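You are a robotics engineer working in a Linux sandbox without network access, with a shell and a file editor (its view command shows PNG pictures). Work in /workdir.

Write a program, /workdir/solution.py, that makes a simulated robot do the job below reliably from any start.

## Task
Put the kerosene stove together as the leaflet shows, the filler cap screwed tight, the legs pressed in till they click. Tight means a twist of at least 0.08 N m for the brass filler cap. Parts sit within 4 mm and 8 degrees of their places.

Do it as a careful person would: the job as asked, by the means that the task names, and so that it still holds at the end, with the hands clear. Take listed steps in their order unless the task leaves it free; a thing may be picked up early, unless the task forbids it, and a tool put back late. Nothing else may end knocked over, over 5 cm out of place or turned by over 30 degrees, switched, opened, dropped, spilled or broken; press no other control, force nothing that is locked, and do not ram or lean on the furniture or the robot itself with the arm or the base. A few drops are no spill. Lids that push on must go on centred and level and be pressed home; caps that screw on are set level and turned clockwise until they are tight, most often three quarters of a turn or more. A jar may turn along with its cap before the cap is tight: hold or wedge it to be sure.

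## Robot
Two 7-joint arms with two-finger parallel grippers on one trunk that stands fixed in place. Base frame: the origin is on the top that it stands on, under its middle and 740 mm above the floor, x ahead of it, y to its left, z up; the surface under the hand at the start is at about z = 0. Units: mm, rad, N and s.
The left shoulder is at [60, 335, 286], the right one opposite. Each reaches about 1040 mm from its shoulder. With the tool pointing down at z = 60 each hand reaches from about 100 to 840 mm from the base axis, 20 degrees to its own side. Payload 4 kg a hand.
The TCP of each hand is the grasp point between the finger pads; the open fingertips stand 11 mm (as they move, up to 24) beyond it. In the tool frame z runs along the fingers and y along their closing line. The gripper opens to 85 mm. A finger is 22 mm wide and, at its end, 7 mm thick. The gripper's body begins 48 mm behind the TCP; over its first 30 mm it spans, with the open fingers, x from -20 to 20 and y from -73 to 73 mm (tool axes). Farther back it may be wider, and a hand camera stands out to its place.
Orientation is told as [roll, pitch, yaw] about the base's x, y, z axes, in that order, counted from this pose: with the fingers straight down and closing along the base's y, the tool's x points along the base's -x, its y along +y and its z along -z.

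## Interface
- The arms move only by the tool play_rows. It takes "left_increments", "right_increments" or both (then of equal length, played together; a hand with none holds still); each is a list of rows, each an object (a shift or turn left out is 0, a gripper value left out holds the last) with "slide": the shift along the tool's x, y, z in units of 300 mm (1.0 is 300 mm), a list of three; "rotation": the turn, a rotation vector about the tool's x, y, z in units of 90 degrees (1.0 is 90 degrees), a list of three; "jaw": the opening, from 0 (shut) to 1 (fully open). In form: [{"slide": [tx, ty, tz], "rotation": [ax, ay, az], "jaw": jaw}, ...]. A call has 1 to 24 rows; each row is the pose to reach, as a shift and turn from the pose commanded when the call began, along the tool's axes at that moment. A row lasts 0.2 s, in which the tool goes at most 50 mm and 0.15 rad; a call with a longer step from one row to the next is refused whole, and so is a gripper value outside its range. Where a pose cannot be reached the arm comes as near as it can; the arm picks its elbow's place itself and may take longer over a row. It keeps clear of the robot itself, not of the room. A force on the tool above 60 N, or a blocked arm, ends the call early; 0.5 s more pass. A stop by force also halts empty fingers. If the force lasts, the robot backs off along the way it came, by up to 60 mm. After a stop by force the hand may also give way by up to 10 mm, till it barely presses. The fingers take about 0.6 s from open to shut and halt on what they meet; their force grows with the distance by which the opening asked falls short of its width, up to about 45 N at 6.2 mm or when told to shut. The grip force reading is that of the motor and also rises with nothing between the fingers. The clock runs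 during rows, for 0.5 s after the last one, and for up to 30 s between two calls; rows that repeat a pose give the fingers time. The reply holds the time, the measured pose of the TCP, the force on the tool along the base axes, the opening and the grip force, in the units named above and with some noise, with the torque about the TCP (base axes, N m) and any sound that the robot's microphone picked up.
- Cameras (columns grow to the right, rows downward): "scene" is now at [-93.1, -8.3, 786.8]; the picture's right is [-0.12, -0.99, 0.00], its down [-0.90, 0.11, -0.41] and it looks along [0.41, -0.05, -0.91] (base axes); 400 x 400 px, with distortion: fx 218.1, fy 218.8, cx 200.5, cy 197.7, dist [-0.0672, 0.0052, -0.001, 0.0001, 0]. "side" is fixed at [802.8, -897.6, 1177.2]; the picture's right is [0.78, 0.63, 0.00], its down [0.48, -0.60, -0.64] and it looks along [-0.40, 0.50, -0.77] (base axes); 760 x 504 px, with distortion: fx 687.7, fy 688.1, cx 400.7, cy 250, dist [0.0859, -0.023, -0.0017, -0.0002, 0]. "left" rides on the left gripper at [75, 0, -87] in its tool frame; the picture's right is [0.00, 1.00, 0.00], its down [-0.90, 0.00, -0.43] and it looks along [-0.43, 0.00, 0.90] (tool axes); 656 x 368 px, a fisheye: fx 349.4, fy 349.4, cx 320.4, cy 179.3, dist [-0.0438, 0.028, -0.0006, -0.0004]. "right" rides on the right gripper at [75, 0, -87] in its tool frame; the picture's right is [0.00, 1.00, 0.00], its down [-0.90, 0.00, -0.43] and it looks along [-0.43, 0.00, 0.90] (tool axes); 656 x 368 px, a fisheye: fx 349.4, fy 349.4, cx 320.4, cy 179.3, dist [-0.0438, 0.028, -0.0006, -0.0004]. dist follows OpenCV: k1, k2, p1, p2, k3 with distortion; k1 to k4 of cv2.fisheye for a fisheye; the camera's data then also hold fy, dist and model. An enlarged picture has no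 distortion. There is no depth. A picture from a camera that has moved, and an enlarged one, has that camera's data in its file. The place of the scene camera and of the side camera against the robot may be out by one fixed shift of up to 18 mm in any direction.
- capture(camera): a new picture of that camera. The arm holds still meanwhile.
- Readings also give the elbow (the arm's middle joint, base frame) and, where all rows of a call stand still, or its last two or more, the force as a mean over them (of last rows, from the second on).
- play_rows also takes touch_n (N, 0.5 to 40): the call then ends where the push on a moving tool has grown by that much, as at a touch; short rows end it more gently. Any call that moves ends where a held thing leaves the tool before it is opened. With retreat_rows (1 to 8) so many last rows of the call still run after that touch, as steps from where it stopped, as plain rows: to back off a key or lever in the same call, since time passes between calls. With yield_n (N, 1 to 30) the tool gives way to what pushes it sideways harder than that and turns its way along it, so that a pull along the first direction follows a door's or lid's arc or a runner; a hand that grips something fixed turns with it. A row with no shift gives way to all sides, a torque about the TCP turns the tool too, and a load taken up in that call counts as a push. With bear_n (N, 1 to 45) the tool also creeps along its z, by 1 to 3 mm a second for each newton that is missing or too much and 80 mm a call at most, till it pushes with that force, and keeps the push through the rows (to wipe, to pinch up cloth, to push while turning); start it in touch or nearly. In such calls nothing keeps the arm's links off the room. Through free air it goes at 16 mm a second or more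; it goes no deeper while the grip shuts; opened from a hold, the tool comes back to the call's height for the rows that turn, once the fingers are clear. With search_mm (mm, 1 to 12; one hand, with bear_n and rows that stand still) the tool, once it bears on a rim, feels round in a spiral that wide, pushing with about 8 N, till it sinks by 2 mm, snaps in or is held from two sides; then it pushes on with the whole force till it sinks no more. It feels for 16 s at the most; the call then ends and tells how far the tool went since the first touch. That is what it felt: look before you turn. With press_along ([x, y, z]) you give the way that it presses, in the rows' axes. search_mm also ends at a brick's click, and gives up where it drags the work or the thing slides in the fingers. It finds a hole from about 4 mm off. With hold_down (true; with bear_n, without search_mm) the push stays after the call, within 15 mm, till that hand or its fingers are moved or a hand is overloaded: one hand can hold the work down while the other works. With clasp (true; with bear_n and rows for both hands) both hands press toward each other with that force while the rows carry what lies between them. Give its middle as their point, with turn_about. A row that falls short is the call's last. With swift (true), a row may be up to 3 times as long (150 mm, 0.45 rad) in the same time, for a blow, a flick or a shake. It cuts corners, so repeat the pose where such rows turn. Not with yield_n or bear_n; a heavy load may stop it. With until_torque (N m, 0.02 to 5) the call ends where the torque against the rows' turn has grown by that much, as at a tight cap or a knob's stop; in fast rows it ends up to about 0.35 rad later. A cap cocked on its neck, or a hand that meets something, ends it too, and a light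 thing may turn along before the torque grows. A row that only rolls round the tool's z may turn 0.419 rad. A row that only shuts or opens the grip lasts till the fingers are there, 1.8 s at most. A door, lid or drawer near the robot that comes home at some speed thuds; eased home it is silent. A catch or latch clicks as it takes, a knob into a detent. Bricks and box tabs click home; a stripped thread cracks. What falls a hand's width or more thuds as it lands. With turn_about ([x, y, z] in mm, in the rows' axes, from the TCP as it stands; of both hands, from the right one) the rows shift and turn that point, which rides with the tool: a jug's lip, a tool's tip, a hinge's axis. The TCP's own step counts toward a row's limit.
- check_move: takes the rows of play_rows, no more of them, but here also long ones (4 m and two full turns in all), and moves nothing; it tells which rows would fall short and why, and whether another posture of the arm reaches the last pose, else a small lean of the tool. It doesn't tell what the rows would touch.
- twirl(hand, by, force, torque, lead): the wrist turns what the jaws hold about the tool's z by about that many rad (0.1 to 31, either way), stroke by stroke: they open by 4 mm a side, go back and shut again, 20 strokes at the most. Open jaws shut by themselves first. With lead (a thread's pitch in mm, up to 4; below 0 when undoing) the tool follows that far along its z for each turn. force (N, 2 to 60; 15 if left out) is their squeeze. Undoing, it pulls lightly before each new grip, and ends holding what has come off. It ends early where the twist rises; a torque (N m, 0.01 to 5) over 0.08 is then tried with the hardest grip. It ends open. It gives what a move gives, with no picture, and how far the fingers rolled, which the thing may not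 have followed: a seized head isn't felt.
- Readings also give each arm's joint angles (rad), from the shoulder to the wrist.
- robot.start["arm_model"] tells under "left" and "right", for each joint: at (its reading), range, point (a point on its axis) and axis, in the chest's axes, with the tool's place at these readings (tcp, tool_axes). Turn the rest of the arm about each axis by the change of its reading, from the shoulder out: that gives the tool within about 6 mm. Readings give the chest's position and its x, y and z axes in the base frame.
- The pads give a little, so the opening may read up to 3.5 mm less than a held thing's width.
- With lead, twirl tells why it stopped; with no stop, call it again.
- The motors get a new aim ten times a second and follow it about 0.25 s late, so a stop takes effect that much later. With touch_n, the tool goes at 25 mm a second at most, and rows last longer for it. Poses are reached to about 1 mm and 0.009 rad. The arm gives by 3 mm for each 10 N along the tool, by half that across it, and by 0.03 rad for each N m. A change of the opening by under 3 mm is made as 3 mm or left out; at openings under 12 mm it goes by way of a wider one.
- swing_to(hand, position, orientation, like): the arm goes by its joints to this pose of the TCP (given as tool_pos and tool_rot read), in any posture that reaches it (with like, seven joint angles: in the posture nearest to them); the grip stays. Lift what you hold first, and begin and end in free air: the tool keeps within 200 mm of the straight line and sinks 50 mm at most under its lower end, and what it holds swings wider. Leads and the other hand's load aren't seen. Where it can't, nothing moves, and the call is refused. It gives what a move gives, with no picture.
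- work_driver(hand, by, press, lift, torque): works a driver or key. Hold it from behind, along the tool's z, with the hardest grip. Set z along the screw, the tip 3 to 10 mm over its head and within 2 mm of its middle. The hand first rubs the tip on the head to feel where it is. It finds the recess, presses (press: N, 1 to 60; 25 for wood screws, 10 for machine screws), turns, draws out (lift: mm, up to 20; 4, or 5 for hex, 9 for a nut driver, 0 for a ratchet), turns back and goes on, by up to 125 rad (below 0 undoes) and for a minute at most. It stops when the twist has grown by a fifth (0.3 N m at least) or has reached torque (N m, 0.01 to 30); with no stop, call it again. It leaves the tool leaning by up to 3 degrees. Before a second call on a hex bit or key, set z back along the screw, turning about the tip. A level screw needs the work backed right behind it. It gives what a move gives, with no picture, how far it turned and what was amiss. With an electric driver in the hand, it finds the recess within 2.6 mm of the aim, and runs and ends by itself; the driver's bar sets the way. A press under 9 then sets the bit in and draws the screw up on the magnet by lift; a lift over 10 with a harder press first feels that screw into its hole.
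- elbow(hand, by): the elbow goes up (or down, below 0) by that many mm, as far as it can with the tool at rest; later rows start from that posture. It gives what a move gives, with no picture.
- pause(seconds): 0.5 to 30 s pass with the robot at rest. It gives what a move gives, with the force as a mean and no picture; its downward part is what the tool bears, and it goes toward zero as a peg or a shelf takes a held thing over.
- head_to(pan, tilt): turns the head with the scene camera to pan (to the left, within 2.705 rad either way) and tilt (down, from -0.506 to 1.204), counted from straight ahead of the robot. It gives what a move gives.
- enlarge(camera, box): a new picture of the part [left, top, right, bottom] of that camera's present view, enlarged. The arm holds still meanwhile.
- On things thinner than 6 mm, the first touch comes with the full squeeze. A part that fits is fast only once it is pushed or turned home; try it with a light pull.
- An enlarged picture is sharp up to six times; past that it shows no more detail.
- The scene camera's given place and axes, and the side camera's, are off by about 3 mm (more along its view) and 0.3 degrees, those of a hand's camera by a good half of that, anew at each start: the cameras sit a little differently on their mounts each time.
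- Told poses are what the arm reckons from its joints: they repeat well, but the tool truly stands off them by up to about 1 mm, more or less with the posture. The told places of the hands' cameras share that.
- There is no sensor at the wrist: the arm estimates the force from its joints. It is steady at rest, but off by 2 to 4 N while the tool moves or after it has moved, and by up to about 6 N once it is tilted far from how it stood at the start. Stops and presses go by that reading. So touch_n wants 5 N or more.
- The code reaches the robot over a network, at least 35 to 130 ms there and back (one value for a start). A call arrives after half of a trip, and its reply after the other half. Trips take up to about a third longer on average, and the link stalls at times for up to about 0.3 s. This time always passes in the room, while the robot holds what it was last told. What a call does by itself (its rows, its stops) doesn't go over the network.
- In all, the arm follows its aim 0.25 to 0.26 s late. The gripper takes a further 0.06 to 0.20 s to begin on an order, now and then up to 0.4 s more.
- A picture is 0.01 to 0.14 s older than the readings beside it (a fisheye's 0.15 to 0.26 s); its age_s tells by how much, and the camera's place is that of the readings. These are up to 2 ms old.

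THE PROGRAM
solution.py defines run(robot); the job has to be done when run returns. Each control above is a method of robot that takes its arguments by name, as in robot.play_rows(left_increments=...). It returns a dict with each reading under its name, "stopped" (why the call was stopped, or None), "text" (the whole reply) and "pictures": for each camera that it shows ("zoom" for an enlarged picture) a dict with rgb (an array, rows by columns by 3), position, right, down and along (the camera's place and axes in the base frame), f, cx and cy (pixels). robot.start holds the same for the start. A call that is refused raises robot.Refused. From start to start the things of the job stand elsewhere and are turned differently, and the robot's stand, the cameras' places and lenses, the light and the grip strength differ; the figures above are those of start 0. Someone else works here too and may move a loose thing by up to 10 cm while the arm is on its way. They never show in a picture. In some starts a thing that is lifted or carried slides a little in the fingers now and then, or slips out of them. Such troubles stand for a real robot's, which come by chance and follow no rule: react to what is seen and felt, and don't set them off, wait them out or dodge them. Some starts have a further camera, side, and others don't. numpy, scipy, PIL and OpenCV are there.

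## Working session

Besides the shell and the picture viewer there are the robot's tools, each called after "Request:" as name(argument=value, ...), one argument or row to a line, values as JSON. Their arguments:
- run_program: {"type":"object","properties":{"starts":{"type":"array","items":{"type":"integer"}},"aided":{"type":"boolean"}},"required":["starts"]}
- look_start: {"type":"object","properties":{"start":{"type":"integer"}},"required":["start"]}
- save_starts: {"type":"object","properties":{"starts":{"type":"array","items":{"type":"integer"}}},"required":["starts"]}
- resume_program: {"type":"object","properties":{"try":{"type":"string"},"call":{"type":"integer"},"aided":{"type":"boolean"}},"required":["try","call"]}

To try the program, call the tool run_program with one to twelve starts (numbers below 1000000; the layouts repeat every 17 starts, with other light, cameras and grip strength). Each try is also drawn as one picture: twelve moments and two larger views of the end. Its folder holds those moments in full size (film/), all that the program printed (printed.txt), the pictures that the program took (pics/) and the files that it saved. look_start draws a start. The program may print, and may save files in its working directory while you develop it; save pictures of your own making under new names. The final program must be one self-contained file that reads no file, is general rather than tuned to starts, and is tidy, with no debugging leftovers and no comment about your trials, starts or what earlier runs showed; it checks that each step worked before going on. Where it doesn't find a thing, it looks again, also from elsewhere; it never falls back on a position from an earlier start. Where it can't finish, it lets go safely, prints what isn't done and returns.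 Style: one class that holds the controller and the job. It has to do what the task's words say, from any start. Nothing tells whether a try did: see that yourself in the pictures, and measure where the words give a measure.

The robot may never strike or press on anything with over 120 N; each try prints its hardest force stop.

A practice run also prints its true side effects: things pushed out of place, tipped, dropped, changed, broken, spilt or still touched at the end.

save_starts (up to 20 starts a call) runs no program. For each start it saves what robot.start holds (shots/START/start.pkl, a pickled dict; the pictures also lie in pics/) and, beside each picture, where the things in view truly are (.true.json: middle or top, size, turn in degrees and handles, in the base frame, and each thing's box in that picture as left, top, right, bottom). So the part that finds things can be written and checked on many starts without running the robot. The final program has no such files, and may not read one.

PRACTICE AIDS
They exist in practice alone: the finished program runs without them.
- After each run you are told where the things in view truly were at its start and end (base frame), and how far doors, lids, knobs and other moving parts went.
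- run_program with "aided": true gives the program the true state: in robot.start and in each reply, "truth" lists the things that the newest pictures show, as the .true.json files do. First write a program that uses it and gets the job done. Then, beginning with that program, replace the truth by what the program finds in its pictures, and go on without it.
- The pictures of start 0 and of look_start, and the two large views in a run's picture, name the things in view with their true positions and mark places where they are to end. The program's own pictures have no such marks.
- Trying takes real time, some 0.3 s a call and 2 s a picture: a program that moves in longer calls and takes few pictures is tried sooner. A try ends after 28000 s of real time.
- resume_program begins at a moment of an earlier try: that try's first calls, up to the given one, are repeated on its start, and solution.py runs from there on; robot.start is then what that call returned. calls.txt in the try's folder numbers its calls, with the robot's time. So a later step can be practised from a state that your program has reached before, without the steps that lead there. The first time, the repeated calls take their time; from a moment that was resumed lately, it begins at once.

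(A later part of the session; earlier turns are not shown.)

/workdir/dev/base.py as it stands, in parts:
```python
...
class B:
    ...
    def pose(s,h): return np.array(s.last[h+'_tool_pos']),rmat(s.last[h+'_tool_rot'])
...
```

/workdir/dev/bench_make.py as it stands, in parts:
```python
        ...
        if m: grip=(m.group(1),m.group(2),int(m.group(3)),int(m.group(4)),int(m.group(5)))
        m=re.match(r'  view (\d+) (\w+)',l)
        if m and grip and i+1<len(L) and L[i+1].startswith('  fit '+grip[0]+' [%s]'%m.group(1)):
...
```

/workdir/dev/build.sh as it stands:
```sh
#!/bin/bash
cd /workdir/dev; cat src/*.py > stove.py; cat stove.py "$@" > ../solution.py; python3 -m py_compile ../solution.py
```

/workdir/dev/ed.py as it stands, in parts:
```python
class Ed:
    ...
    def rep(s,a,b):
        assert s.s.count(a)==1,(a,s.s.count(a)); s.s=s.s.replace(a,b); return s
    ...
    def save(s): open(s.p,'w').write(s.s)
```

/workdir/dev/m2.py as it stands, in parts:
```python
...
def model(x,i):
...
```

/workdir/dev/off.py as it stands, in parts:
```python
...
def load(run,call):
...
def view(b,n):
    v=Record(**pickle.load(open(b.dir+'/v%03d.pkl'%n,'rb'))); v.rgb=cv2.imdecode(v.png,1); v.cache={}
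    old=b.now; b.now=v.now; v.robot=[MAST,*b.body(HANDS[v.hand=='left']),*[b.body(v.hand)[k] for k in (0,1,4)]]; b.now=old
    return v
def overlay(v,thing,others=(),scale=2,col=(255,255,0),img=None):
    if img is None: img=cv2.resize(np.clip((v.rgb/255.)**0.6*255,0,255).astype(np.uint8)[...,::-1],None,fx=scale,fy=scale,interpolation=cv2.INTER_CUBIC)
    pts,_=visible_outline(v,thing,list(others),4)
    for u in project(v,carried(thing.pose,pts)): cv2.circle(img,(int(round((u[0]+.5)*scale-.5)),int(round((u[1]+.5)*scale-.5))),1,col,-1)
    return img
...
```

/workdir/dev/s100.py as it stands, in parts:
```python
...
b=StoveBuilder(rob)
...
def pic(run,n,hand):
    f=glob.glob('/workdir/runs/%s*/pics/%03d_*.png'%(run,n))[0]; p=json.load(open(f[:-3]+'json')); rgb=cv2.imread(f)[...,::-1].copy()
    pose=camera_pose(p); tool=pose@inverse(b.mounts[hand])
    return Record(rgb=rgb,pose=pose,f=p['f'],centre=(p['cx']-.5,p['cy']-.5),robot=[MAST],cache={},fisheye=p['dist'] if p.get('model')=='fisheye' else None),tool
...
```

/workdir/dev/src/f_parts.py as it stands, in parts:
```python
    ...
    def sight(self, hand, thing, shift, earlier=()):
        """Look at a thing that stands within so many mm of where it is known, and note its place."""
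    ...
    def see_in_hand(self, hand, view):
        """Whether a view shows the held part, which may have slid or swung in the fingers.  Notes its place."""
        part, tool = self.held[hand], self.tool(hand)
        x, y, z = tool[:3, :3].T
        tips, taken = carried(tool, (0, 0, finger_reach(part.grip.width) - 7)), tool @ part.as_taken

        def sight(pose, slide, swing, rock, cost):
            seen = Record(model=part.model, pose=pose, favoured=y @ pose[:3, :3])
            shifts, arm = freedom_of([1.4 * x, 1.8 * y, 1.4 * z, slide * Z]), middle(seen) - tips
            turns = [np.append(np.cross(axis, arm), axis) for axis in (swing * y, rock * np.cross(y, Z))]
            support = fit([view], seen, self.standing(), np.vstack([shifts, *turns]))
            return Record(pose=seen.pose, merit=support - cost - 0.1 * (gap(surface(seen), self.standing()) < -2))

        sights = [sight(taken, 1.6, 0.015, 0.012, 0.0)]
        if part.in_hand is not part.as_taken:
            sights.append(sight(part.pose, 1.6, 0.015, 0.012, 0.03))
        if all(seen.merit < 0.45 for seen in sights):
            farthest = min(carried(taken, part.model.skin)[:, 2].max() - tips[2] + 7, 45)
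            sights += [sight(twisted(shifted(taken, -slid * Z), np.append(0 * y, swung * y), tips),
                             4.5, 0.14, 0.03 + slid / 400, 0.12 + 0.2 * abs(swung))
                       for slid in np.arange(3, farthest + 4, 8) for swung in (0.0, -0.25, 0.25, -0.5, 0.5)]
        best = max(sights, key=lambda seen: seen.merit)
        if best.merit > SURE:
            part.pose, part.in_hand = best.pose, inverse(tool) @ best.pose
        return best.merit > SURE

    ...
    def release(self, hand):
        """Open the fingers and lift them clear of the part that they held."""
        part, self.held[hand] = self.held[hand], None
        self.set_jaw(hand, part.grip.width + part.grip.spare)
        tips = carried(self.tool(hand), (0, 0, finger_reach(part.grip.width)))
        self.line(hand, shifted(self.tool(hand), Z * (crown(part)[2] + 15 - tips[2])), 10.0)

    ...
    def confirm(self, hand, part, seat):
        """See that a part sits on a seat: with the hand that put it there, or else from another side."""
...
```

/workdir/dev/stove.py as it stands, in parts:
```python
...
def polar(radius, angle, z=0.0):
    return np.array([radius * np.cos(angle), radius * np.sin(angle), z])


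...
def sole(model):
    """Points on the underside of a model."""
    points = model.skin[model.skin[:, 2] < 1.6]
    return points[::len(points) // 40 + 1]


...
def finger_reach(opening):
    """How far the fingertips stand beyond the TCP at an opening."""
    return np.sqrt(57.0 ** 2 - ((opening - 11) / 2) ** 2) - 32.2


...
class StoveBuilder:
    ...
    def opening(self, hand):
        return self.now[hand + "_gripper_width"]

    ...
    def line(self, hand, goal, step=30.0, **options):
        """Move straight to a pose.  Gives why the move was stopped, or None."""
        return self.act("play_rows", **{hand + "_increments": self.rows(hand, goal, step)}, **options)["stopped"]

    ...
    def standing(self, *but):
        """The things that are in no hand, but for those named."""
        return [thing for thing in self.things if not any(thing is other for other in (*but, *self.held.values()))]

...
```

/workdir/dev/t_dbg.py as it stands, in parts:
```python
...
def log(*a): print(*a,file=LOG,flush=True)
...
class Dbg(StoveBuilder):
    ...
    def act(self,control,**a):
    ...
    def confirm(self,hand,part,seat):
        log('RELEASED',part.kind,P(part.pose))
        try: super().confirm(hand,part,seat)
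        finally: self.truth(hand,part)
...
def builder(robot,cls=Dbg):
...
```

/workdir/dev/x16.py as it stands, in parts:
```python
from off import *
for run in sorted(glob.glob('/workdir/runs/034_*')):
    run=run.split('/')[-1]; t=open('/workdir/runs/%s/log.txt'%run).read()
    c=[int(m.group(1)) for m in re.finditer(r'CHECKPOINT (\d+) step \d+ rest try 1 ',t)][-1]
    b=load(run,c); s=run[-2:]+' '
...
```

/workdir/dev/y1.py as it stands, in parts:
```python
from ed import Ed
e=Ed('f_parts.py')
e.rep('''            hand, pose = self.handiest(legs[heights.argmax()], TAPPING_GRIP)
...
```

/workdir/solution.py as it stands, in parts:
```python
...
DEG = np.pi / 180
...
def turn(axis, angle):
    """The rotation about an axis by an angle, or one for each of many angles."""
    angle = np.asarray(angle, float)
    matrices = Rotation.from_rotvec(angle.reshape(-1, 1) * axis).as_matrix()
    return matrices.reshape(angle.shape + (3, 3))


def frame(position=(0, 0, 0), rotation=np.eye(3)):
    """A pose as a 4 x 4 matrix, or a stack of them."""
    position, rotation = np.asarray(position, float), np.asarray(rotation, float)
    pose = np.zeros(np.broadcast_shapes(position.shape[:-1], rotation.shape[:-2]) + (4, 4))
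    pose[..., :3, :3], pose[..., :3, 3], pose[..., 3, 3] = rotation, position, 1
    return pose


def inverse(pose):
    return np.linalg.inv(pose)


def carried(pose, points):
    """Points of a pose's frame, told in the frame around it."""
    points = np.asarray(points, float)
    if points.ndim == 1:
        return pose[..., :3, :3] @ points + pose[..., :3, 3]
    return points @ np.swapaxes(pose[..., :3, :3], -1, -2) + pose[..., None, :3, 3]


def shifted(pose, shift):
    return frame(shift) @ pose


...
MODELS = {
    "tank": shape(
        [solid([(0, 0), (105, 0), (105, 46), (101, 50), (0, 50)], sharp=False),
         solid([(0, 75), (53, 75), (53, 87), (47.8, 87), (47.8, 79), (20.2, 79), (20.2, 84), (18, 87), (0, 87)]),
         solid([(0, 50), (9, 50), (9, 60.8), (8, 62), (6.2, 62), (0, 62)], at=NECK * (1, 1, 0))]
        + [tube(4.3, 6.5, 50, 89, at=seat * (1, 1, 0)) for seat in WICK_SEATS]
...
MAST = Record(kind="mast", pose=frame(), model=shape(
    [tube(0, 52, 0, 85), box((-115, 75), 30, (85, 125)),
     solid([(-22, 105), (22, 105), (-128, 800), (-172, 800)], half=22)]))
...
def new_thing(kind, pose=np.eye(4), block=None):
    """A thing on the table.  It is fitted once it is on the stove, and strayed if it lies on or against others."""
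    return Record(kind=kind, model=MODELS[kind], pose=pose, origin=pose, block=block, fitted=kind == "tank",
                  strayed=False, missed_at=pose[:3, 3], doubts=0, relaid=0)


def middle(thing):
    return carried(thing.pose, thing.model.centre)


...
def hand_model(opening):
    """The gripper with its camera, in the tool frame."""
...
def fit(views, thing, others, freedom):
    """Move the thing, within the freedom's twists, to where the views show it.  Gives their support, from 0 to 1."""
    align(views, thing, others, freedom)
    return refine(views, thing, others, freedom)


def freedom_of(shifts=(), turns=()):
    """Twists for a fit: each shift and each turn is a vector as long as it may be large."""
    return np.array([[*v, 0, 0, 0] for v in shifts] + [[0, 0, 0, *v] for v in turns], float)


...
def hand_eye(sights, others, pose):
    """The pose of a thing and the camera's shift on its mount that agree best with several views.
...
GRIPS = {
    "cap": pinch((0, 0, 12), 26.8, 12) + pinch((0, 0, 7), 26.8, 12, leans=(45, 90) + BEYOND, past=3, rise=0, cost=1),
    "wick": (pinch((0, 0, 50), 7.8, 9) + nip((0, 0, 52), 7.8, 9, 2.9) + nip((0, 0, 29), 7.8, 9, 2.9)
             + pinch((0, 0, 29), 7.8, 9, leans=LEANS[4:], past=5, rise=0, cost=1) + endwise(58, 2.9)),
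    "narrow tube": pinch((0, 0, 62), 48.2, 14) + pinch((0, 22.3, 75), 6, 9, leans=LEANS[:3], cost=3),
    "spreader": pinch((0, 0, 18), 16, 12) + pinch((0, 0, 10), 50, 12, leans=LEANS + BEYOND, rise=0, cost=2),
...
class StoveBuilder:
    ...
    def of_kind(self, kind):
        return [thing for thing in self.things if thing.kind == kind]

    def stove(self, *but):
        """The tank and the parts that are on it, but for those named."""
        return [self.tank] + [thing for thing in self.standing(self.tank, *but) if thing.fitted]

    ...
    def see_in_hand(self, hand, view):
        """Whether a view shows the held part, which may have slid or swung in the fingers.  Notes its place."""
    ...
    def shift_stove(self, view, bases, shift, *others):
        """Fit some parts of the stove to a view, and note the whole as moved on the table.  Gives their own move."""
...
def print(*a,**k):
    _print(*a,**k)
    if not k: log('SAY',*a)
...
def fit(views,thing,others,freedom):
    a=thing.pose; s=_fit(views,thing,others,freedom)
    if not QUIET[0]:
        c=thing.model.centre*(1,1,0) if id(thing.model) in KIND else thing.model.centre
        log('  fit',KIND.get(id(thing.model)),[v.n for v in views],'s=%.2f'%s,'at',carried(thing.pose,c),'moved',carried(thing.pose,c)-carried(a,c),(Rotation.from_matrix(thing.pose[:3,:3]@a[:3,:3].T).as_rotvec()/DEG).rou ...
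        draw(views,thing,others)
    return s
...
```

```bash
cd /workdir/dev; cat > s100b.py <<'EOF'
from s100 import *
import base64,zlib,io,stove
for hand,ns in (('left',(59,63,67)),('right',(75,79,83))):
    sights=[]; pose=b.tank.pose
    for n in ns:
        v,tool=pic('038_start100',n,hand); v.robot=[MAST,Record(kind='hand',model=hand_model(85),pose=tool)]
        seen=Record(model=b.tank.model,pose=pose); print(fit([v],seen,[],freedom_of([7*X,7*Y,4*Z],[2*DEG*Z])),seen.pose[:3,3]); sights.append((v,seen))
    p,change=hand_eye(sights,[],shifted(sights[-1][1].pose,-Z*sights[-1][1].pose[2,3])); b.corrections[hand]=change
    print(hand,p[:3,3],change[:3,3],Rotation.from_matrix(change[:3,:3]).as_rotvec()/DEG)
f0=stove.fit
g=None
for run,n in (('038_start100',613),('040_start100',624)):
    v,tool=pic(run,n,'right'); v.pose=v.pose@b.corrections['right']
    v.robot=[Record(kind='hand',model=hand_model(9),pose=tool)]
    g=min(GRIPS['rest'],key=lambda g:np.abs((tool@inverse(g.tool))[:3,:3]-turn(Z,60*DEG)).sum()+g.cost)
    part=new_thing('rest',tool@inverse(g.tool)); print('nominal',middle(part))
    part.grip=g; part.in_hand=part.as_taken=inverse(g.tool); b.held['right']=part; b.tool=lambda h:tool
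    def f1(vs,t,o,fr):
        a=t.pose; s=f0(vs,t,o,fr); print('   s %.2f'%s,middle(t),'moved',middle(t)-carried(a,t.model.centre),Rotation.from_matrix((t.pose@inverse(a))[:3,:3]).as_rotvec()/DEG); return s
    stove.fit=f1
    print(b.see_in_hand('right',v))
    if n==613:
        poses=[t.pose for t in b.things]; ch=b.shift_stove(v,b.of_kind('ring'),4,part)
        seat=b.of_kind('ring')[0].pose; 
        for t,p in zip(b.things,poses): t.pose=p
        seat=b.seat(b.steps[14]); print('pocket',seat[:3,3],'->',(ch@seat)[:3,3])
        im=overlay(v,part,[],scale=1); r=b.of_kind('ring')[0]; im=overlay(v,Record(model=r.model,pose=ch@r.pose),[part],scale=1,img=im,col=(0,0,255)); cv2.imwrite('/tmp/m100c.png',im)
    stove.fit=f0
del b.tool
b.things.append(part); part.origin=frame((245,-390,0)); part.missed_at=middle(part)
KIND={id(m):k for k,m in MODELS.items()}
class Pk(pickle.Pickler):
    def persistent_id(s,o): return KIND.get(id(o))
d={k:x for k,x in vars(b).items() if k not in('robot','now')}
d['lenses']={h:{**l,'rgb':np.zeros((368,656,0),np.uint8)} for h,l in b.lenses.items()}
f=io.BytesIO(); Pk(f).dump(d)
open('t_state.py','w').write('\nSTATE=%r\n'%base64.b64encode(zlib.compress(f.getvalue())))
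EOF
./build.sh; cp final_038.py ../solution.py; python3 s100b.py
```

```text
0.7790491691518503 [294.2   27.89   2.13]
0.7665855661783441 [295.2   30.75   0.81]
0.7468172097225713 [291.84  30.93   2.38]
left [293.14  29.47   0.2 ] [ 1.36 -0.38  1.61] [0.06 0.12 0.06]
0.6858588759988112 [293.1   24.48  -0.99]
0.7344511249395431 [289.12  29.66  -0.06]
0.6755445272892394 [295.3   30.55   1.43]
right [292.84  28.35  -0.14] [3.64 0.79 0.59] [ 0.03  0.03 -0.03]
nominal [328.13  89.48 221.16]
   s 0.50 [326.85  88.53 224.88] moved [-1.28 -0.95  3.71] [-1.72  0.63  0.  ]
True
   s 0.53 [293.17  28.69 184.04] moved [0.67 0.19 0.54] [-0.13  0.35  0.98]
pocket [328.17  89.54 182.  ] -> [327.78  90.33 182.18]
nominal [324.81  82.36 194.44]
   s 0.60 [325.46  84.8  195.43] moved [0.65 2.44 0.99] [-0.71  0.09  0.  ]
True
```

View /tmp/m100c.png

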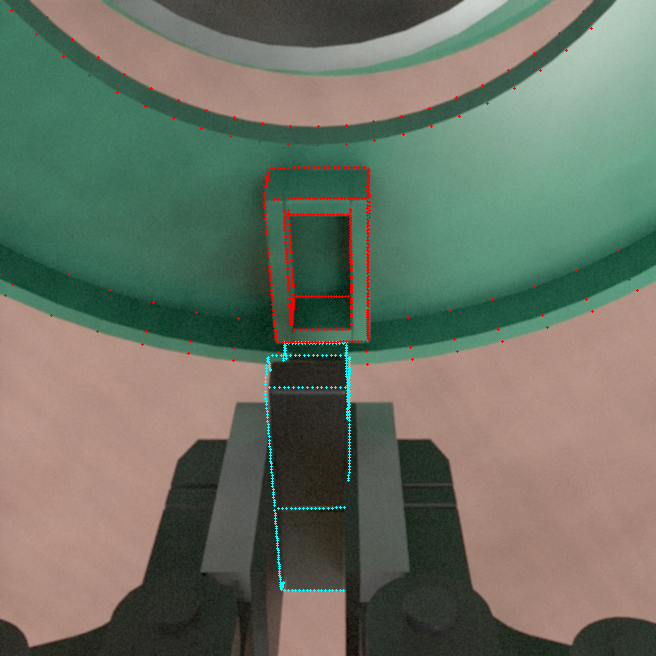

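```bash
cd /workdir/dev; cat > s100c.py <<'EOF'
exec(open('s100b.py').read().split("f0=stove.fit")[0])
v,tool=pic('038_start100',613,'right'); v.pose=v.pose@b.corrections['right']
v.robot=[Record(kind='hand',model=hand_model(9),pose=tool)]
g=min(GRIPS['rest'],key=lambda g:np.abs((tool@inverse(g.tool))[:3,:3]-turn(Z,60*DEG)).sum()+g.cost)
x,y,z=tool[:3,:3].T; tips=carried(tool,(0,0,finger_reach(8.9)-7))
taken=tool@inverse(g.tool); m=MODELS['rest']
for off in [(0,0),(2,0),(-2,0),(0,2),(0,-2),(2,2),(-2,2),(-2,-2),(2,-2)]:
    pose=shifted(taken,off[0]*x+off[1]*z)
    seen=Record(model=m,pose=pose,favoured=y@pose[:3,:3]); arm=middle(seen)-tips
    fr=np.vstack([freedom_of([1.4*x,1.8*y,1.4*z,1.6*Z]),*[np.append(np.cross(a,arm),a) for a in (0.015*y,0.012*np.cross(y,Z))]])
    t=time.time(); s=fit([v],seen,b.standing(),fr)
    print(off,'%.2f'%s,(middle(seen)-carried(taken,m.centre))@tool[:3,:3],'foot out',(seen.pose-taken)[:3,3]@polar(1,60*DEG),Rotation.from_matrix((seen.pose@inverse(taken))[:3,:3]).as_rotvec()@y/DEG,'%.2fs'%(time.time()-t))
EOF
python3 s100c.py
```

```text
0.7790491691518503 [294.2   27.89   2.13]
0.7665855661783441 [295.2   30.75   0.81]
0.7468172097225713 [291.84  30.93   2.38]
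left [293.14  29.47   0.2 ] [ 1.36 -0.38  1.61] [0.06 0.12 0.06]
0.6858588759988112 [293.1   24.48  -0.99]
0.7344511249395431 [289.12  29.66  -0.06]
0.6755445272892394 [295.3   30.55   1.43]
right [292.84  28.35  -0.14] [3.64 0.79 0.59] [ 0.03  0.03 -0.03]
(0, 0) 0.50 [ 0.46  0.63 -3.96] foot out -1.941766524416083 1.8005379573234366 0.52s
(2, 0) 0.38 [ 1.43  0.64 -0.81] foot out -1.6608255810808596 0.2862217891154978 0.23s
(-2, 0) 0.61 [-3.93  0.61  1.26] foot out 4.177900923534356 -0.21679602070112253 0.20s
(0, 2) 0.43 [-1.62  0.59  1.11] foot out 1.9973543453166613 -0.5630335832370489 0.20s
(0, -2) 0.50 [ 0.49  0.56 -3.79] foot out -1.7367517585882615 1.0944997171838438 0.19s
(2, 2) 0.37 [-0.04  0.63  2.19] foot out 0.5487450418193482 0.19938270989140702 0.20s
(-2, 2) 0.61 [-3.95  0.61  1.3 ] foot out 4.216979463453021 -0.22472431934480278 0.22s
(-2, -2) 0.55 [-2.91  0.59  0.06] foot out 2.737616458536211 0.36976854165678047 0.24s
(2, -2) 0.46 [ 1.04  0.57 -4.13] foot out -1.91692059568917 -0.5753972947528988 0.22s
```

```bash
cd /workdir/dev; cat > ms.py <<'EOF'
from off import *
import os
rows=[]
for d in sorted(glob.glob('/workdir/runs/036_*')+glob.glob('/workdir/runs/034_*'))[int(sys.argv[1])::2]:
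    L=open(d+'/log.txt').read().split('\n'); run=os.path.basename(d)
    b=None; first=False
    for i,l in enumerate(L):
        if l.startswith('CHECKPOINT'): b=load(run,int(l.split()[1]))
        if "'touch_n': 20" in l: first=True
        m=re.match(r'  view (\d+) (\w+)',l)
        if not(m and b and first): continue
        first=False
        n=int(m[1]); hand=m[2]; m2=re.match(r'  fit (.+?) \[%d\] s=([\d.]+)'%n,L[i+1])
        if not m2: continue
        kind=m2[1]; v=view(b,n); b.now=v.now; tool=b.tool(hand)
        things=[new_thing(k,p) for k,p in v.things]
        c=[t for t in things if t.kind==kind]
        if not c: continue
        part=min(c,key=lambda t:np.linalg.norm(middle(t)-tool[:3,3]))
        if np.linalg.norm(middle(part)-tool[:3,3])>90: continue
        others=[t for t in things if t is not part]
        x,y,z=tool[:3,:3].T; tips=carried(tool,(0,0,finger_reach(b.opening(hand))-7)); out=[]
        for a in (0,-3,3):
            pose=shifted(part.pose,a*x); seen=Record(model=part.model,pose=pose,favoured=y@pose[:3,:3]); arm=middle(seen)-tips
            fr=np.vstack([freedom_of([1.4*x,1.8*y,1.4*z,1.6*Z]),*[np.append(np.cross(ax,arm),ax) for ax in (0.015*y,0.012*np.cross(y,Z))]])
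            s=fit([v],seen,others,fr); out.append((s,(carried(seen.pose,sole(part.model)).mean(0)-carried(part.pose,sole(part.model)).mean(0))))
        k=max(range(3),key=lambda k:out[k][0]); j=i+1; retries=0
        while j<len(L) and not L[j].startswith(('RELEASED','CHECKPOINT')): retries+=L[j].startswith('  view'); j+=1
        print(run,n,kind.replace(' ','_'),'gain %.2f'%(out[k][0]-out[0][0]),'apart %.1f'%np.linalg.norm((out[k][1]-out[0][1])[:2]),'retries',retries,'s',[round(o[0],2) for o in out],out[0][1].round(1),out[k][1].round(1),flush=True)
EOF
export OMP_NUM_THREADS=1; python3 ms.py 0 > /tmp/ms0.txt 2>&1 & python3 ms.py 1 > /tmp/ms1.txt 2>&1; wait; cat /tmp/ms0.txt /tmp/ms1.txt > /tmp/ms.txt; wc -l /tmp/ms.txt; awk '$5>=0.025 || $9>0' /tmp/ms.txt | cut -c1-150
```

```text
280 /tmp/ms.txt
034_start29 52 wick gain 0.03 apart 0.9 retries 0 s [0.52, 0.54, 0.52] [-0.6  0.1 -0.5] [-1.5  0.3 -2.5]
034_start29 100 rest gain 0.04 apart 3.1 retries 0 s [0.54, 0.54, 0.58] [-0.7  0.3 -0. ] [2.4 0.4 2. ]
034_start33 36 wick gain 0.04 apart 0.8 retries 0 s [0.48, 0.52, 0.47] [-0.3 -0.7 -0.1] [ 0.1 -1.3 -1.8]
034_start35 52 wick gain 0.03 apart 1.0 retries 0 s [0.53, 0.56, 0.46] [-0.7  0.5  1. ] [-1.6  0.5 -1.4]
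034_start35 95 rest gain 0.03 apart 1.5 retries 0 s [0.58, 0.62, 0.57] [-0.6  1.  -0.1] [-1.3 -0.3 -1. ]
034_start37 68 wide_tube gain 0.00 apart 0.0 retries 1 s [0.74, 0.22, 0.49] [-0.1 -1.7 -4.7] [-0.1 -1.7 -4.7]
034_start37 96 rest gain 0.00 apart 0.0 retries 1 s [0.64, 0.64, 0.52] [-0.1  0.4 -0.3] [-0.1  0.4 -0.3]
036_start57 112 rest gain 0.06 apart 1.1 retries 0 s [0.53, 0.59, 0.53] [-0.1  0.9 -0.2] [-0.9  0.  -0.4]
036_start60 85 leg gain 0.05 apart 0.2 retries 0 s [0.57, 0.62, 0.31] [1.9 2.4 0.4] [ 2.   2.6 -0.2]
036_start60 91 ring gain 0.06 apart 1.0 retries 0 s [0.4, 0.47, 0.33] [ 1.   1.5 -0.3] [0.7 2.4 0.1]
036_start60 101 rest gain 0.00 apart 0.0 retries 2 s [0.53, 0.47, 0.51] [-1.1  0.6  1.7] [-1.1  0.6  1.7]
036_start62 96 leg gain 0.03 apart 0.1 retries 0 s [0.55, 0.34, 0.58] [-1.1 -2.1 -1.2] [-1.1 -2.1 -1. ]
034_start34 36 wick gain 0.03 apart 0.9 retries 0 s [0.56, 0.59, 0.55] [0.8 0.6 0.2] [ 1.  -0.3 -1.9]
034_start36 52 wick gain 0.05 apart 1.1 retries 0 s [0.35, 0.35, 0.41] [ 0.5  0.8 -0.1] [-0.1  1.6  2.3]
034_start36 100 rest gain 0.00 apart 0.0 retries 2 s [0.64, 0.57, 0.36] [-0.1 -1.1  1.8] [-0.1 -1.1  1.8]
034_start36 107 rest gain 0.03 apart 1.3 retries 0 s [0.5, 0.53, 0.48] [-0.6  0.1 -1. ] [-1.9  0.4 -1.8]
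034_start36 112 rest gain 0.04 apart 1.2 retries 0 s [0.6, 0.64, 0.57] [0.7 0.8 0.5] [-0.   1.6 -0.6]
034_start38 90 rest gain 0.05 apart 0.5 retries 0 s [0.63, 0.63, 0.68] [-0.4  0.3 -0.3] [0.  0.6 0.4]
034_start38 98 rest gain 0.04 apart 1.4 retries 0 s [0.58, 0.54, 0.62] [-1.  -0.4 -0.1] [-1.7 -1.6  0.9]
036_start59 100 rest gain 0.00 apart 1.1 retries 2 s [0.54, 0.45, 0.55] [ 1.6  0.9 -0.5] [2.8 1.  0.4]
036_start59 107 rest gain 0.00 apart 0.0 retries 1 s [0.56, 0.54, 0.34] [ 1.8 -0.   2.5] [ 1.8 -0.   2.5]
036_start61 33 cap gain 0.10 apart 1.3 retries 0 s [0.59, 0.69, 0.47] [ 1.2 -1.7  0.3] [ 1.5 -3.  -0.4]
036_start61 44 cap gain 0.04 apart 0.2 retries 0 s [0.6, 0.65, 0.63] [-0.7  0.6 -1.3] [-1.   0.7 -1.4]
036_start61 124 rest gain 0.03 apart 0.4 retries 0 s [0.7, 0.6, 0.73] [0.6 1.6 0.7] [0.5 1.9 0.9]
036_start64 95 rest gain 0.03 apart 0.5 retries 0 s [0.49, 0.43, 0.52] [ 0.3 -1.4 -0.9] [ 0.3 -1.9 -0.4]
036_start64 105 rest gain 0.01 apart 0.3 retries 1 s [0.64, 0.65, 0.28] [ 1.2 -0.7 -0. ] [ 0.9 -0.5  0.2]
```

```bash
cd /workdir/dev; cat > /tmp/e3.py <<'EOF'
import sys; sys.path.insert(0,'/workdir/dev')
from ed import Ed
Ed('f_parts.py').rep('''        sights = [sight(taken, 1.6, 0.015, 0.012, 0.0)]
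''','''        sights = [sight(shifted(taken, aside * x), 1.6, 0.015, 0.012, 0.07 * (aside != 0)) for aside in (0, -3, 3)]
''').save()
EOF
python3 /tmp/e3.py; awk 'length>120' src/*.py; ./build.sh; python3 s100b.py | tail -9
cat > t_tip.py <<'EOF'

class Tip(Dbg):
    def tips(self,hand,ring,entry):
        r=super().tips(hand,ring,entry)
        c=self.robot.capture(camera=hand); self.calls+=1
        log('TIPS',r,[(t['centre'],t['tilt']) for t in c.get('truth',[]) if 'ring' in t['name']]); return r
    def aim(self,hand,bases,entry):
        change=super().aim(hand,bases,entry)
        if self.offs:
            a,b=self.offs.pop(0); log('INJECT',a,b); return shifted(change,a*entry[:3,1]+b*entry[:3,0])
        return change
    def insert(self,hand,bases,seat,depth):
        self.offs=[(0,4.5),(2,0)]
        super().insert(hand,bases,seat,depth)
def run(robot):
    b=builder(robot,Tip)
    try:
        step=b.steps[14]; part=b.held['right']; ring=b.of_kind('ring')[0]; entry=shifted(b.seat(step),9*Z)
        b.act('pause',seconds=0.5)
        for up in (0,5.5,2,1.5):
            if up: b.line('right',shifted(b.tool('right'),up*Z),1.0)
            b.tips('right',ring,entry)
        b.line('right',shifted(b.tool('right'),18*Z),10.0)
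        b.tips('right',ring,entry)
        b.insert('right',[ring],b.seat(step),9); b.release('right'); b.confirm('right',part,b.seat(step))
        step.part=part; part.fitted=True; step.done=True
        b.run()
    except Exception: log(traceback.format_exc())
    log('END cpu',time.process_time(),'clock',b.now['clock'])
EOF
./build.sh t_dbg.py t_state.py t_tip.py
```

```text
   s 0.39 [327.    88.77 221.12] moved [0.32 1.8  0.73] [-0.03  0.47  0.  ]
True
   s 0.53 [293.24  28.69 184.13] moved [0.74 0.19 0.63] [-0.21  0.43  1.03]
pocket [328.17  89.54 182.  ] -> [327.79  90.36 182.14]
nominal [324.81  82.36 194.44]
   s 0.60 [325.46  84.8  195.43] moved [0.65 2.44 0.99] [-0.71  0.09  0.  ]
   s 0.66 [326.57  86.54 194.09] moved [ 0.34  1.69 -1.22] [ 0.27 -0.02 -0.  ]
   s 0.23 [323.35  80.88 194.5 ] moved [-0.04  1.02  0.94] [0.01 0.5  0.  ]
True
```

Request:
resume_program(
  try="038_start100",
  call=567,
  aided=true,
)

```text
start 100: the program ran to its end; ended at 9523 s after 2704 calls; force stops 1, the hardest at 63 N; side effects: none; picture: runs/043_start100/film.png
truly, at the start (base frame, mm): stiff wick middle [203.0, 285.0, 33.0], turned -124.0 degrees; stiff wick middle [236.0, 263.0, 33.0], turned -124.0 degrees; stiff wick middle [181.0, 252.0, 33.0], turned -124.0 degrees; stiff wick middle [214.0, 230.0, 33.0], turned -124.0 degrees; stiff wick middle [159.0, 219.0, 33.0], turned -124.0 degrees; stiff wick middle [192.0, 197.0, 33.0], turned -124.0 degrees; narrow flame tube middle [316.0, 305.0, 40.0], turned -118.0 degrees; brass flame spreader middle [271.0, 415.0, 13.0], turned -5.0 degrees; wide flame tube middle [480.0, 295.0, 44.0], turned 127.0 degrees; stove top ring middle [377.0, -207.0, 8.0], turned -90.0 degrees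; iron pot rest middle [175.0, -407.0, 15.0], turned 19.0 degrees; iron pot rest middle [334.0, -419.0, 15.0], turned -72.0 degrees; iron pot rest middle [245.0, -390.0, 15.0], turned 180.0 degrees; brass filler cap middle [306.0, 488.0, 9.0], turned 125.0 degrees; stove leg middle [144.0, -58.0, 74.0], turned -53.0 degrees; stove leg middle [172.0, -94.0, 74.0], turned -53.0 degrees
truly, at the end (base frame, mm): brass flame spreader middle [293.0, 29.0, 165.0], turned -20.0 degrees; wide flame tube middle [294.0, 27.0, 123.0], turned 80.0 degrees; stove top ring middle [294.0, 26.0, 192.0], turned -93.0 degrees; iron pot rest middle [265.0, 13.0, 170.0], turned 10.0 degrees; iron pot rest middle [234.0, 27.0, 202.0], turned 177.0 degrees; iron pot rest middle [305.0, -7.0, 104.0], turned 25.0 degrees; brass filler cap middle [207.0, 30.0, 59.0], turned 36.0 degrees; stove leg middle [257.0, 94.0, 120.0], turned 89.0 degrees; stove leg middle [255.0, -36.0, 120.0], turned 119.0 degrees; stove leg middle [368.0, 27.0, 120.0], turned -1.0 degrees; leaflet middle [585.0, -234.0, 133.0], turned -97.0 degrees; wick stand middle [198.0, 242.0, 14.0], turned -124.0 degrees
ere one seemed to be
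no rest is where one seemed to be
no rest is where one seemed to be
no rest is where one seemed to be
no rest is where one seemed to be
no rest is where one seemed to be
no rest is where one seemed to be
the rest cannot be reached
no rest is where one seemed to be
no rest is where one seemed to be
no rest is where one seemed to be
no rest is where one seemed to be
no rest is where one seemed to be
no rest is where one seemed to be
no rest is where one seemed to be
no rest is where one seemed to be
no rest is where one seemed to be
no rest is where one seemed to be
no rest is where one seemed to be
no rest is where one seemed to be
no rest is where one seemed to be
no rest is where one seemed to be
no rest is where one seemed to be
no rest is where one seemed to be
no rest is where one seemed to be
no rest is where one seemed to be
no rest is where one seemed to be
no rest is where one seemed to be
no rest is where one seemed to be
the rest is not where it was
no rest is where one seemed to be
no rest is where one seemed to be
no rest is where one seemed to be
no rest is where one seemed to be
no rest is where one seemed to be
no rest is where one seemed to be
no rest is where one seemed to be
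a place cannot be looked at
no rest is where one seemed to be
no rest is where one seemed to be
no rest is where one seemed to be
no rest is where one seemed to be
no rest is where one seemed to be
no rest is where one seemed to be
no rest is where one seemed to be
a place cannot be looked at
no rest is where one seemed to be
no rest is where one seemed to be
the left hand has no free way
no rest is where one seemed to be
no rest is where one seemed to be
no rest is where one seemed to be
the rest is not where it was
no rest is where one seemed to be
no rest is where one seemed to be
no rest is where one seemed to be
no rest is where one seemed to be
no rest is where one seemed to be
no rest is where one seemed to be
no rest is where one seemed to be
no rest is where one seemed to be
no rest is where one seemed to be
no rest is where one seemed to be
no rest is where one seemed to be
no rest is where one seemed to be
no rest is where one seemed to be
no rest is where one seemed to be
no rest is where one seemed to be
no rest is where one seemed to be
no rest is where one seemed to be
no rest is where one seemed to be
no rest is where one seemed to be
no rest is where one seemed to be
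the rest cannot be reached
giving up on the rest
Not done: rest
```

```bash
cd /workdir; cp dev/final_038.py solution.py; grep -n "INJECT\|TIPS\|CHECKP\|RELEASED\|TRUTH\|ANYWHERE\|PLAN" runs/043_start100/log.txt | head -70 | cut -c1-170; grep -n "SAY" runs/043_start100/log.txt | grep -v "seemed" | head -20
```

```text
7:TIPS True [([293.0, 31.0, 195.0], 15)]
15:TIPS True [([293.0, 30.0, 190.0], 8)]
23:TIPS True [([293.0, 30.0, 188.0], 5)]
31:TIPS True [([292.0, 29.0, 187.0], 4)]
39:TIPS False [([292.0, 29.0, 184.0], 0)]
48:INJECT 0 4.5
62:TIPS True [([292.0, 29.0, 189.0], 6)]
74:INJECT 2 0
104:TIPS False [([292.0, 29.0, 184.0], 0)]
108:RELEASED rest [328.89  90.84 182.12] [ 0.22  0.43 60.62]
114:TRUTH [('iron pot rest', [323.0, 81.0, 197.0], 61.0, 0)] mine [323.76  81.85 197.  ]
116:CHECKPOINT 66 step 15 rest try 1 clock 1103.3
117:PLAN rest [ 175. -407.   15.] 1 ('right', 9.3, 5, 122, 'tilts', 30, 30) 2.3s
140:INJECT 0 4.5
153:TIPS True [([292.0, 29.0, 186.0], 3)]
163:INJECT 2 0
175:TIPS False [([292.0, 29.0, 185.0], 1)]
180:RELEASED rest [218.01  28.34 183.46] [   0.25   -0.52 -179.68]
194:TRUTH [('iron pot rest', [264.0, 14.0, 170.0], 9.0, 90)] mine [232.24  29.17 197.  ]
196:CHECKPOINT 120 step 15 rest try 2 clock 1187.6
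230:ANYWHERE rest [26, 27, 28, 29] merit 0.14 [347.44   7.72 132.83] axis [0.11 0.35 0.93] 18.8s
355:ANYWHERE rest [57, 58, 59, 60] merit 0.14 [244.73 -31.91 137.14] axis [-0.88 -0.32 -0.35] 20.8s
371:ANYWHERE rest [61, 62, 63, 64] merit 0.00 [232.24  29.17 197.  ] axis [0. 0. 1.] 7.0s
375:CHECKPOINT 282 step 15 rest try 3 clock 1726.1
407:ANYWHERE rest [69, 70, 71, 72] merit 0.29 [354.46 -60.32  26.48] axis [ 0.79  0.56 -0.25] 29.0s
533:ANYWHERE rest [98, 99, 100, 101] merit 0.12 [362.85 -57.08  51.64] axis [-0.87 -0.43  0.26] 29.8s
548:ANYWHERE rest [102, 103, 104, 105] merit 0.20 [756.28 113.9   11.93] axis [ 0.04  0.   -1.  ] 9.6s
560:ANYWHERE rest [106, 107, 108, 109] merit 0.22 [755.57 120.36  11.94] axis [ 0.06 -0.   -1.  ] 8.8s
561:PLAN rest [354.46 -60.32  26.48] 1 None 0.3s
562:PLAN rest [354.46 -60.32  26.48] 48 None 0.3s
563:PLAN rest [354.46 -60.32  26.48] 48 None 0.3s
564:PLAN rest [354.46 -60.32  26.48] 48 None 0.3s
565:PLAN rest [354.46 -60.32  26.48] 48 None 0.3s
566:PLAN rest [354.46 -60.32  26.48] 48 None 0.0s
567:PLAN rest [354.46 -60.32  26.48] 48 None 0.0s
568:PLAN rest [354.46 -60.32  26.48] 48 None 0.0s
569:PLAN rest [354.46 -60.32  26.48] 48 None 0.0s
570:PLAN rest [ 334. -419.   15.] 1 ('right', 3.9, 68, 122, 'tilts', 0, 0) 0.5s
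606:INJECT 0 4.5
618:TIPS True [([292.0, 29.0, 186.0], 3)]
645:INJECT 2 0
683:TIPS False [([292.0, 29.0, 184.0], 0)]
687:RELEASED rest [223.59  27.81 181.45] [   0.58    0.92 -179.05]
693:TRUTH [('iron pot rest', [232.0, 28.0, 197.0], -179.0, 0)] mine [233.12  28.29 197.  ]
694:CHECKPOINT 507 step 16 rest try 1 clock 2407.0
695:PLAN rest [354.46 -60.32  26.48] 1 None 0.4s
696:PLAN rest [354.46 -60.32  26.48] 48 None 0.4s
697:PLAN rest [354.46 -60.32  26.48] 48 None 0.3s
698:PLAN rest [354.46 -60.32  26.48] 48 None 0.3s
699:PLAN rest [354.46 -60.32  26.48] 48 None 0.3s
700:PLAN rest [354.46 -60.32  26.48] 48 None 0.0s
701:PLAN rest [354.46 -60.32  26.48] 48 None 0.0s
702:PLAN rest [354.46 -60.32  26.48] 48 None 0.0s
703:PLAN rest [354.46 -60.32  26.48] 48 None 0.0s
707:CHECKPOINT 509 step 16 rest try 2 clock 2430.5
747:ANYWHERE rest [124, 125, 126, 127] merit 0.29 [388.66 -22.98   5.09] axis [-0.18 -0.73  0.65] 23.6s
906:ANYWHERE rest [159, 160, 161, 162] merit 0.16 [348.19   8.03 133.57] axis [0.09 0.29 0.95] 24.4s
923:ANYWHERE rest [163, 164, 165, 166] merit 0.08 [353.67 -61.91  51.23] axis [0.84 0.43 0.32] 32.3s
937:ANYWHERE rest [167, 168, 169, 170] merit 0.48 [ 757.19 -144.72    8.19] axis [ 0.   -0.92  0.39] 15.6s
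938:PLAN rest [ 757.19 -144.72    8.19] 1 ('right', 11.8, 4, 122, 'tilts', 22, 45) 3.6s
946:CHECKPOINT 724 step 16 rest try 3 clock 3113.3
992:ANYWHERE rest [178, 179, 180, 181] merit 0.34 [689.7  -69.1  155.32] axis [0.95 0.04 0.31] 13.7s
1137:ANYWHERE rest [210, 211, 212, 213] merit 0.15 [233.96 -39.53 140.38] axis [ 0.81  0.21 -0.55] 22.4s
1154:ANYWHERE rest [214, 215, 216, 217] merit 0.12 [243.55 -29.83 106.47] axis [ 0.01 -1.   -0.04] 32.9s
1164:ANYWHERE rest [218, 219, 220, 221] merit 0.28 [756.14 196.66  12.18] axis [ 0.02 -0.01 -1.  ] 14.7s
1174:ANYWHERE rest [222, 223, 224, 225] merit 0.30 [756.58 256.89  11.17] axis [ 0.01  0.02 -1.  ] 15.7s
1175:PLAN rest [689.7  -69.1  155.32] 1 None 0.2s
1176:PLAN rest [689.7  -69.1  155.32] 48 None 0.2s
1177:PLAN rest [689.7  -69.1  155.32] 48 None 0.2s
1178:PLAN rest [689.7  -69.1  155.32] 48 None 0.3s
195:SAY the rest does not sit in its place
318:SAY a place cannot be looked at
332:SAY a place cannot be looked at
356:SAY a place cannot be looked at
372:SAY the rest cannot be found
442:SAY a place cannot be looked at
704:SAY the rest cannot be reached
711:SAY a place cannot be looked at
943:SAY the rest is not where it was
1079:SAY a place cannot be looked at
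1184:SAY the rest cannot be reached
1216:SAY a place cannot be looked at
1279:SAY a place cannot be looked at
1425:SAY the rest is not where it was
1493:SAY a place cannot be looked at
1654:SAY the rest is not where it was
1899:SAY the rest is not where it was
2130:SAY the right hand was stopped: stopped in row 3 (right hand): the force on the tool passed its limit at 63 N (the readings are from after the stop); the commanded pose is now the measured one
2143:SAY the rest is not where it was
2184:SAY the left hand has no free way
```

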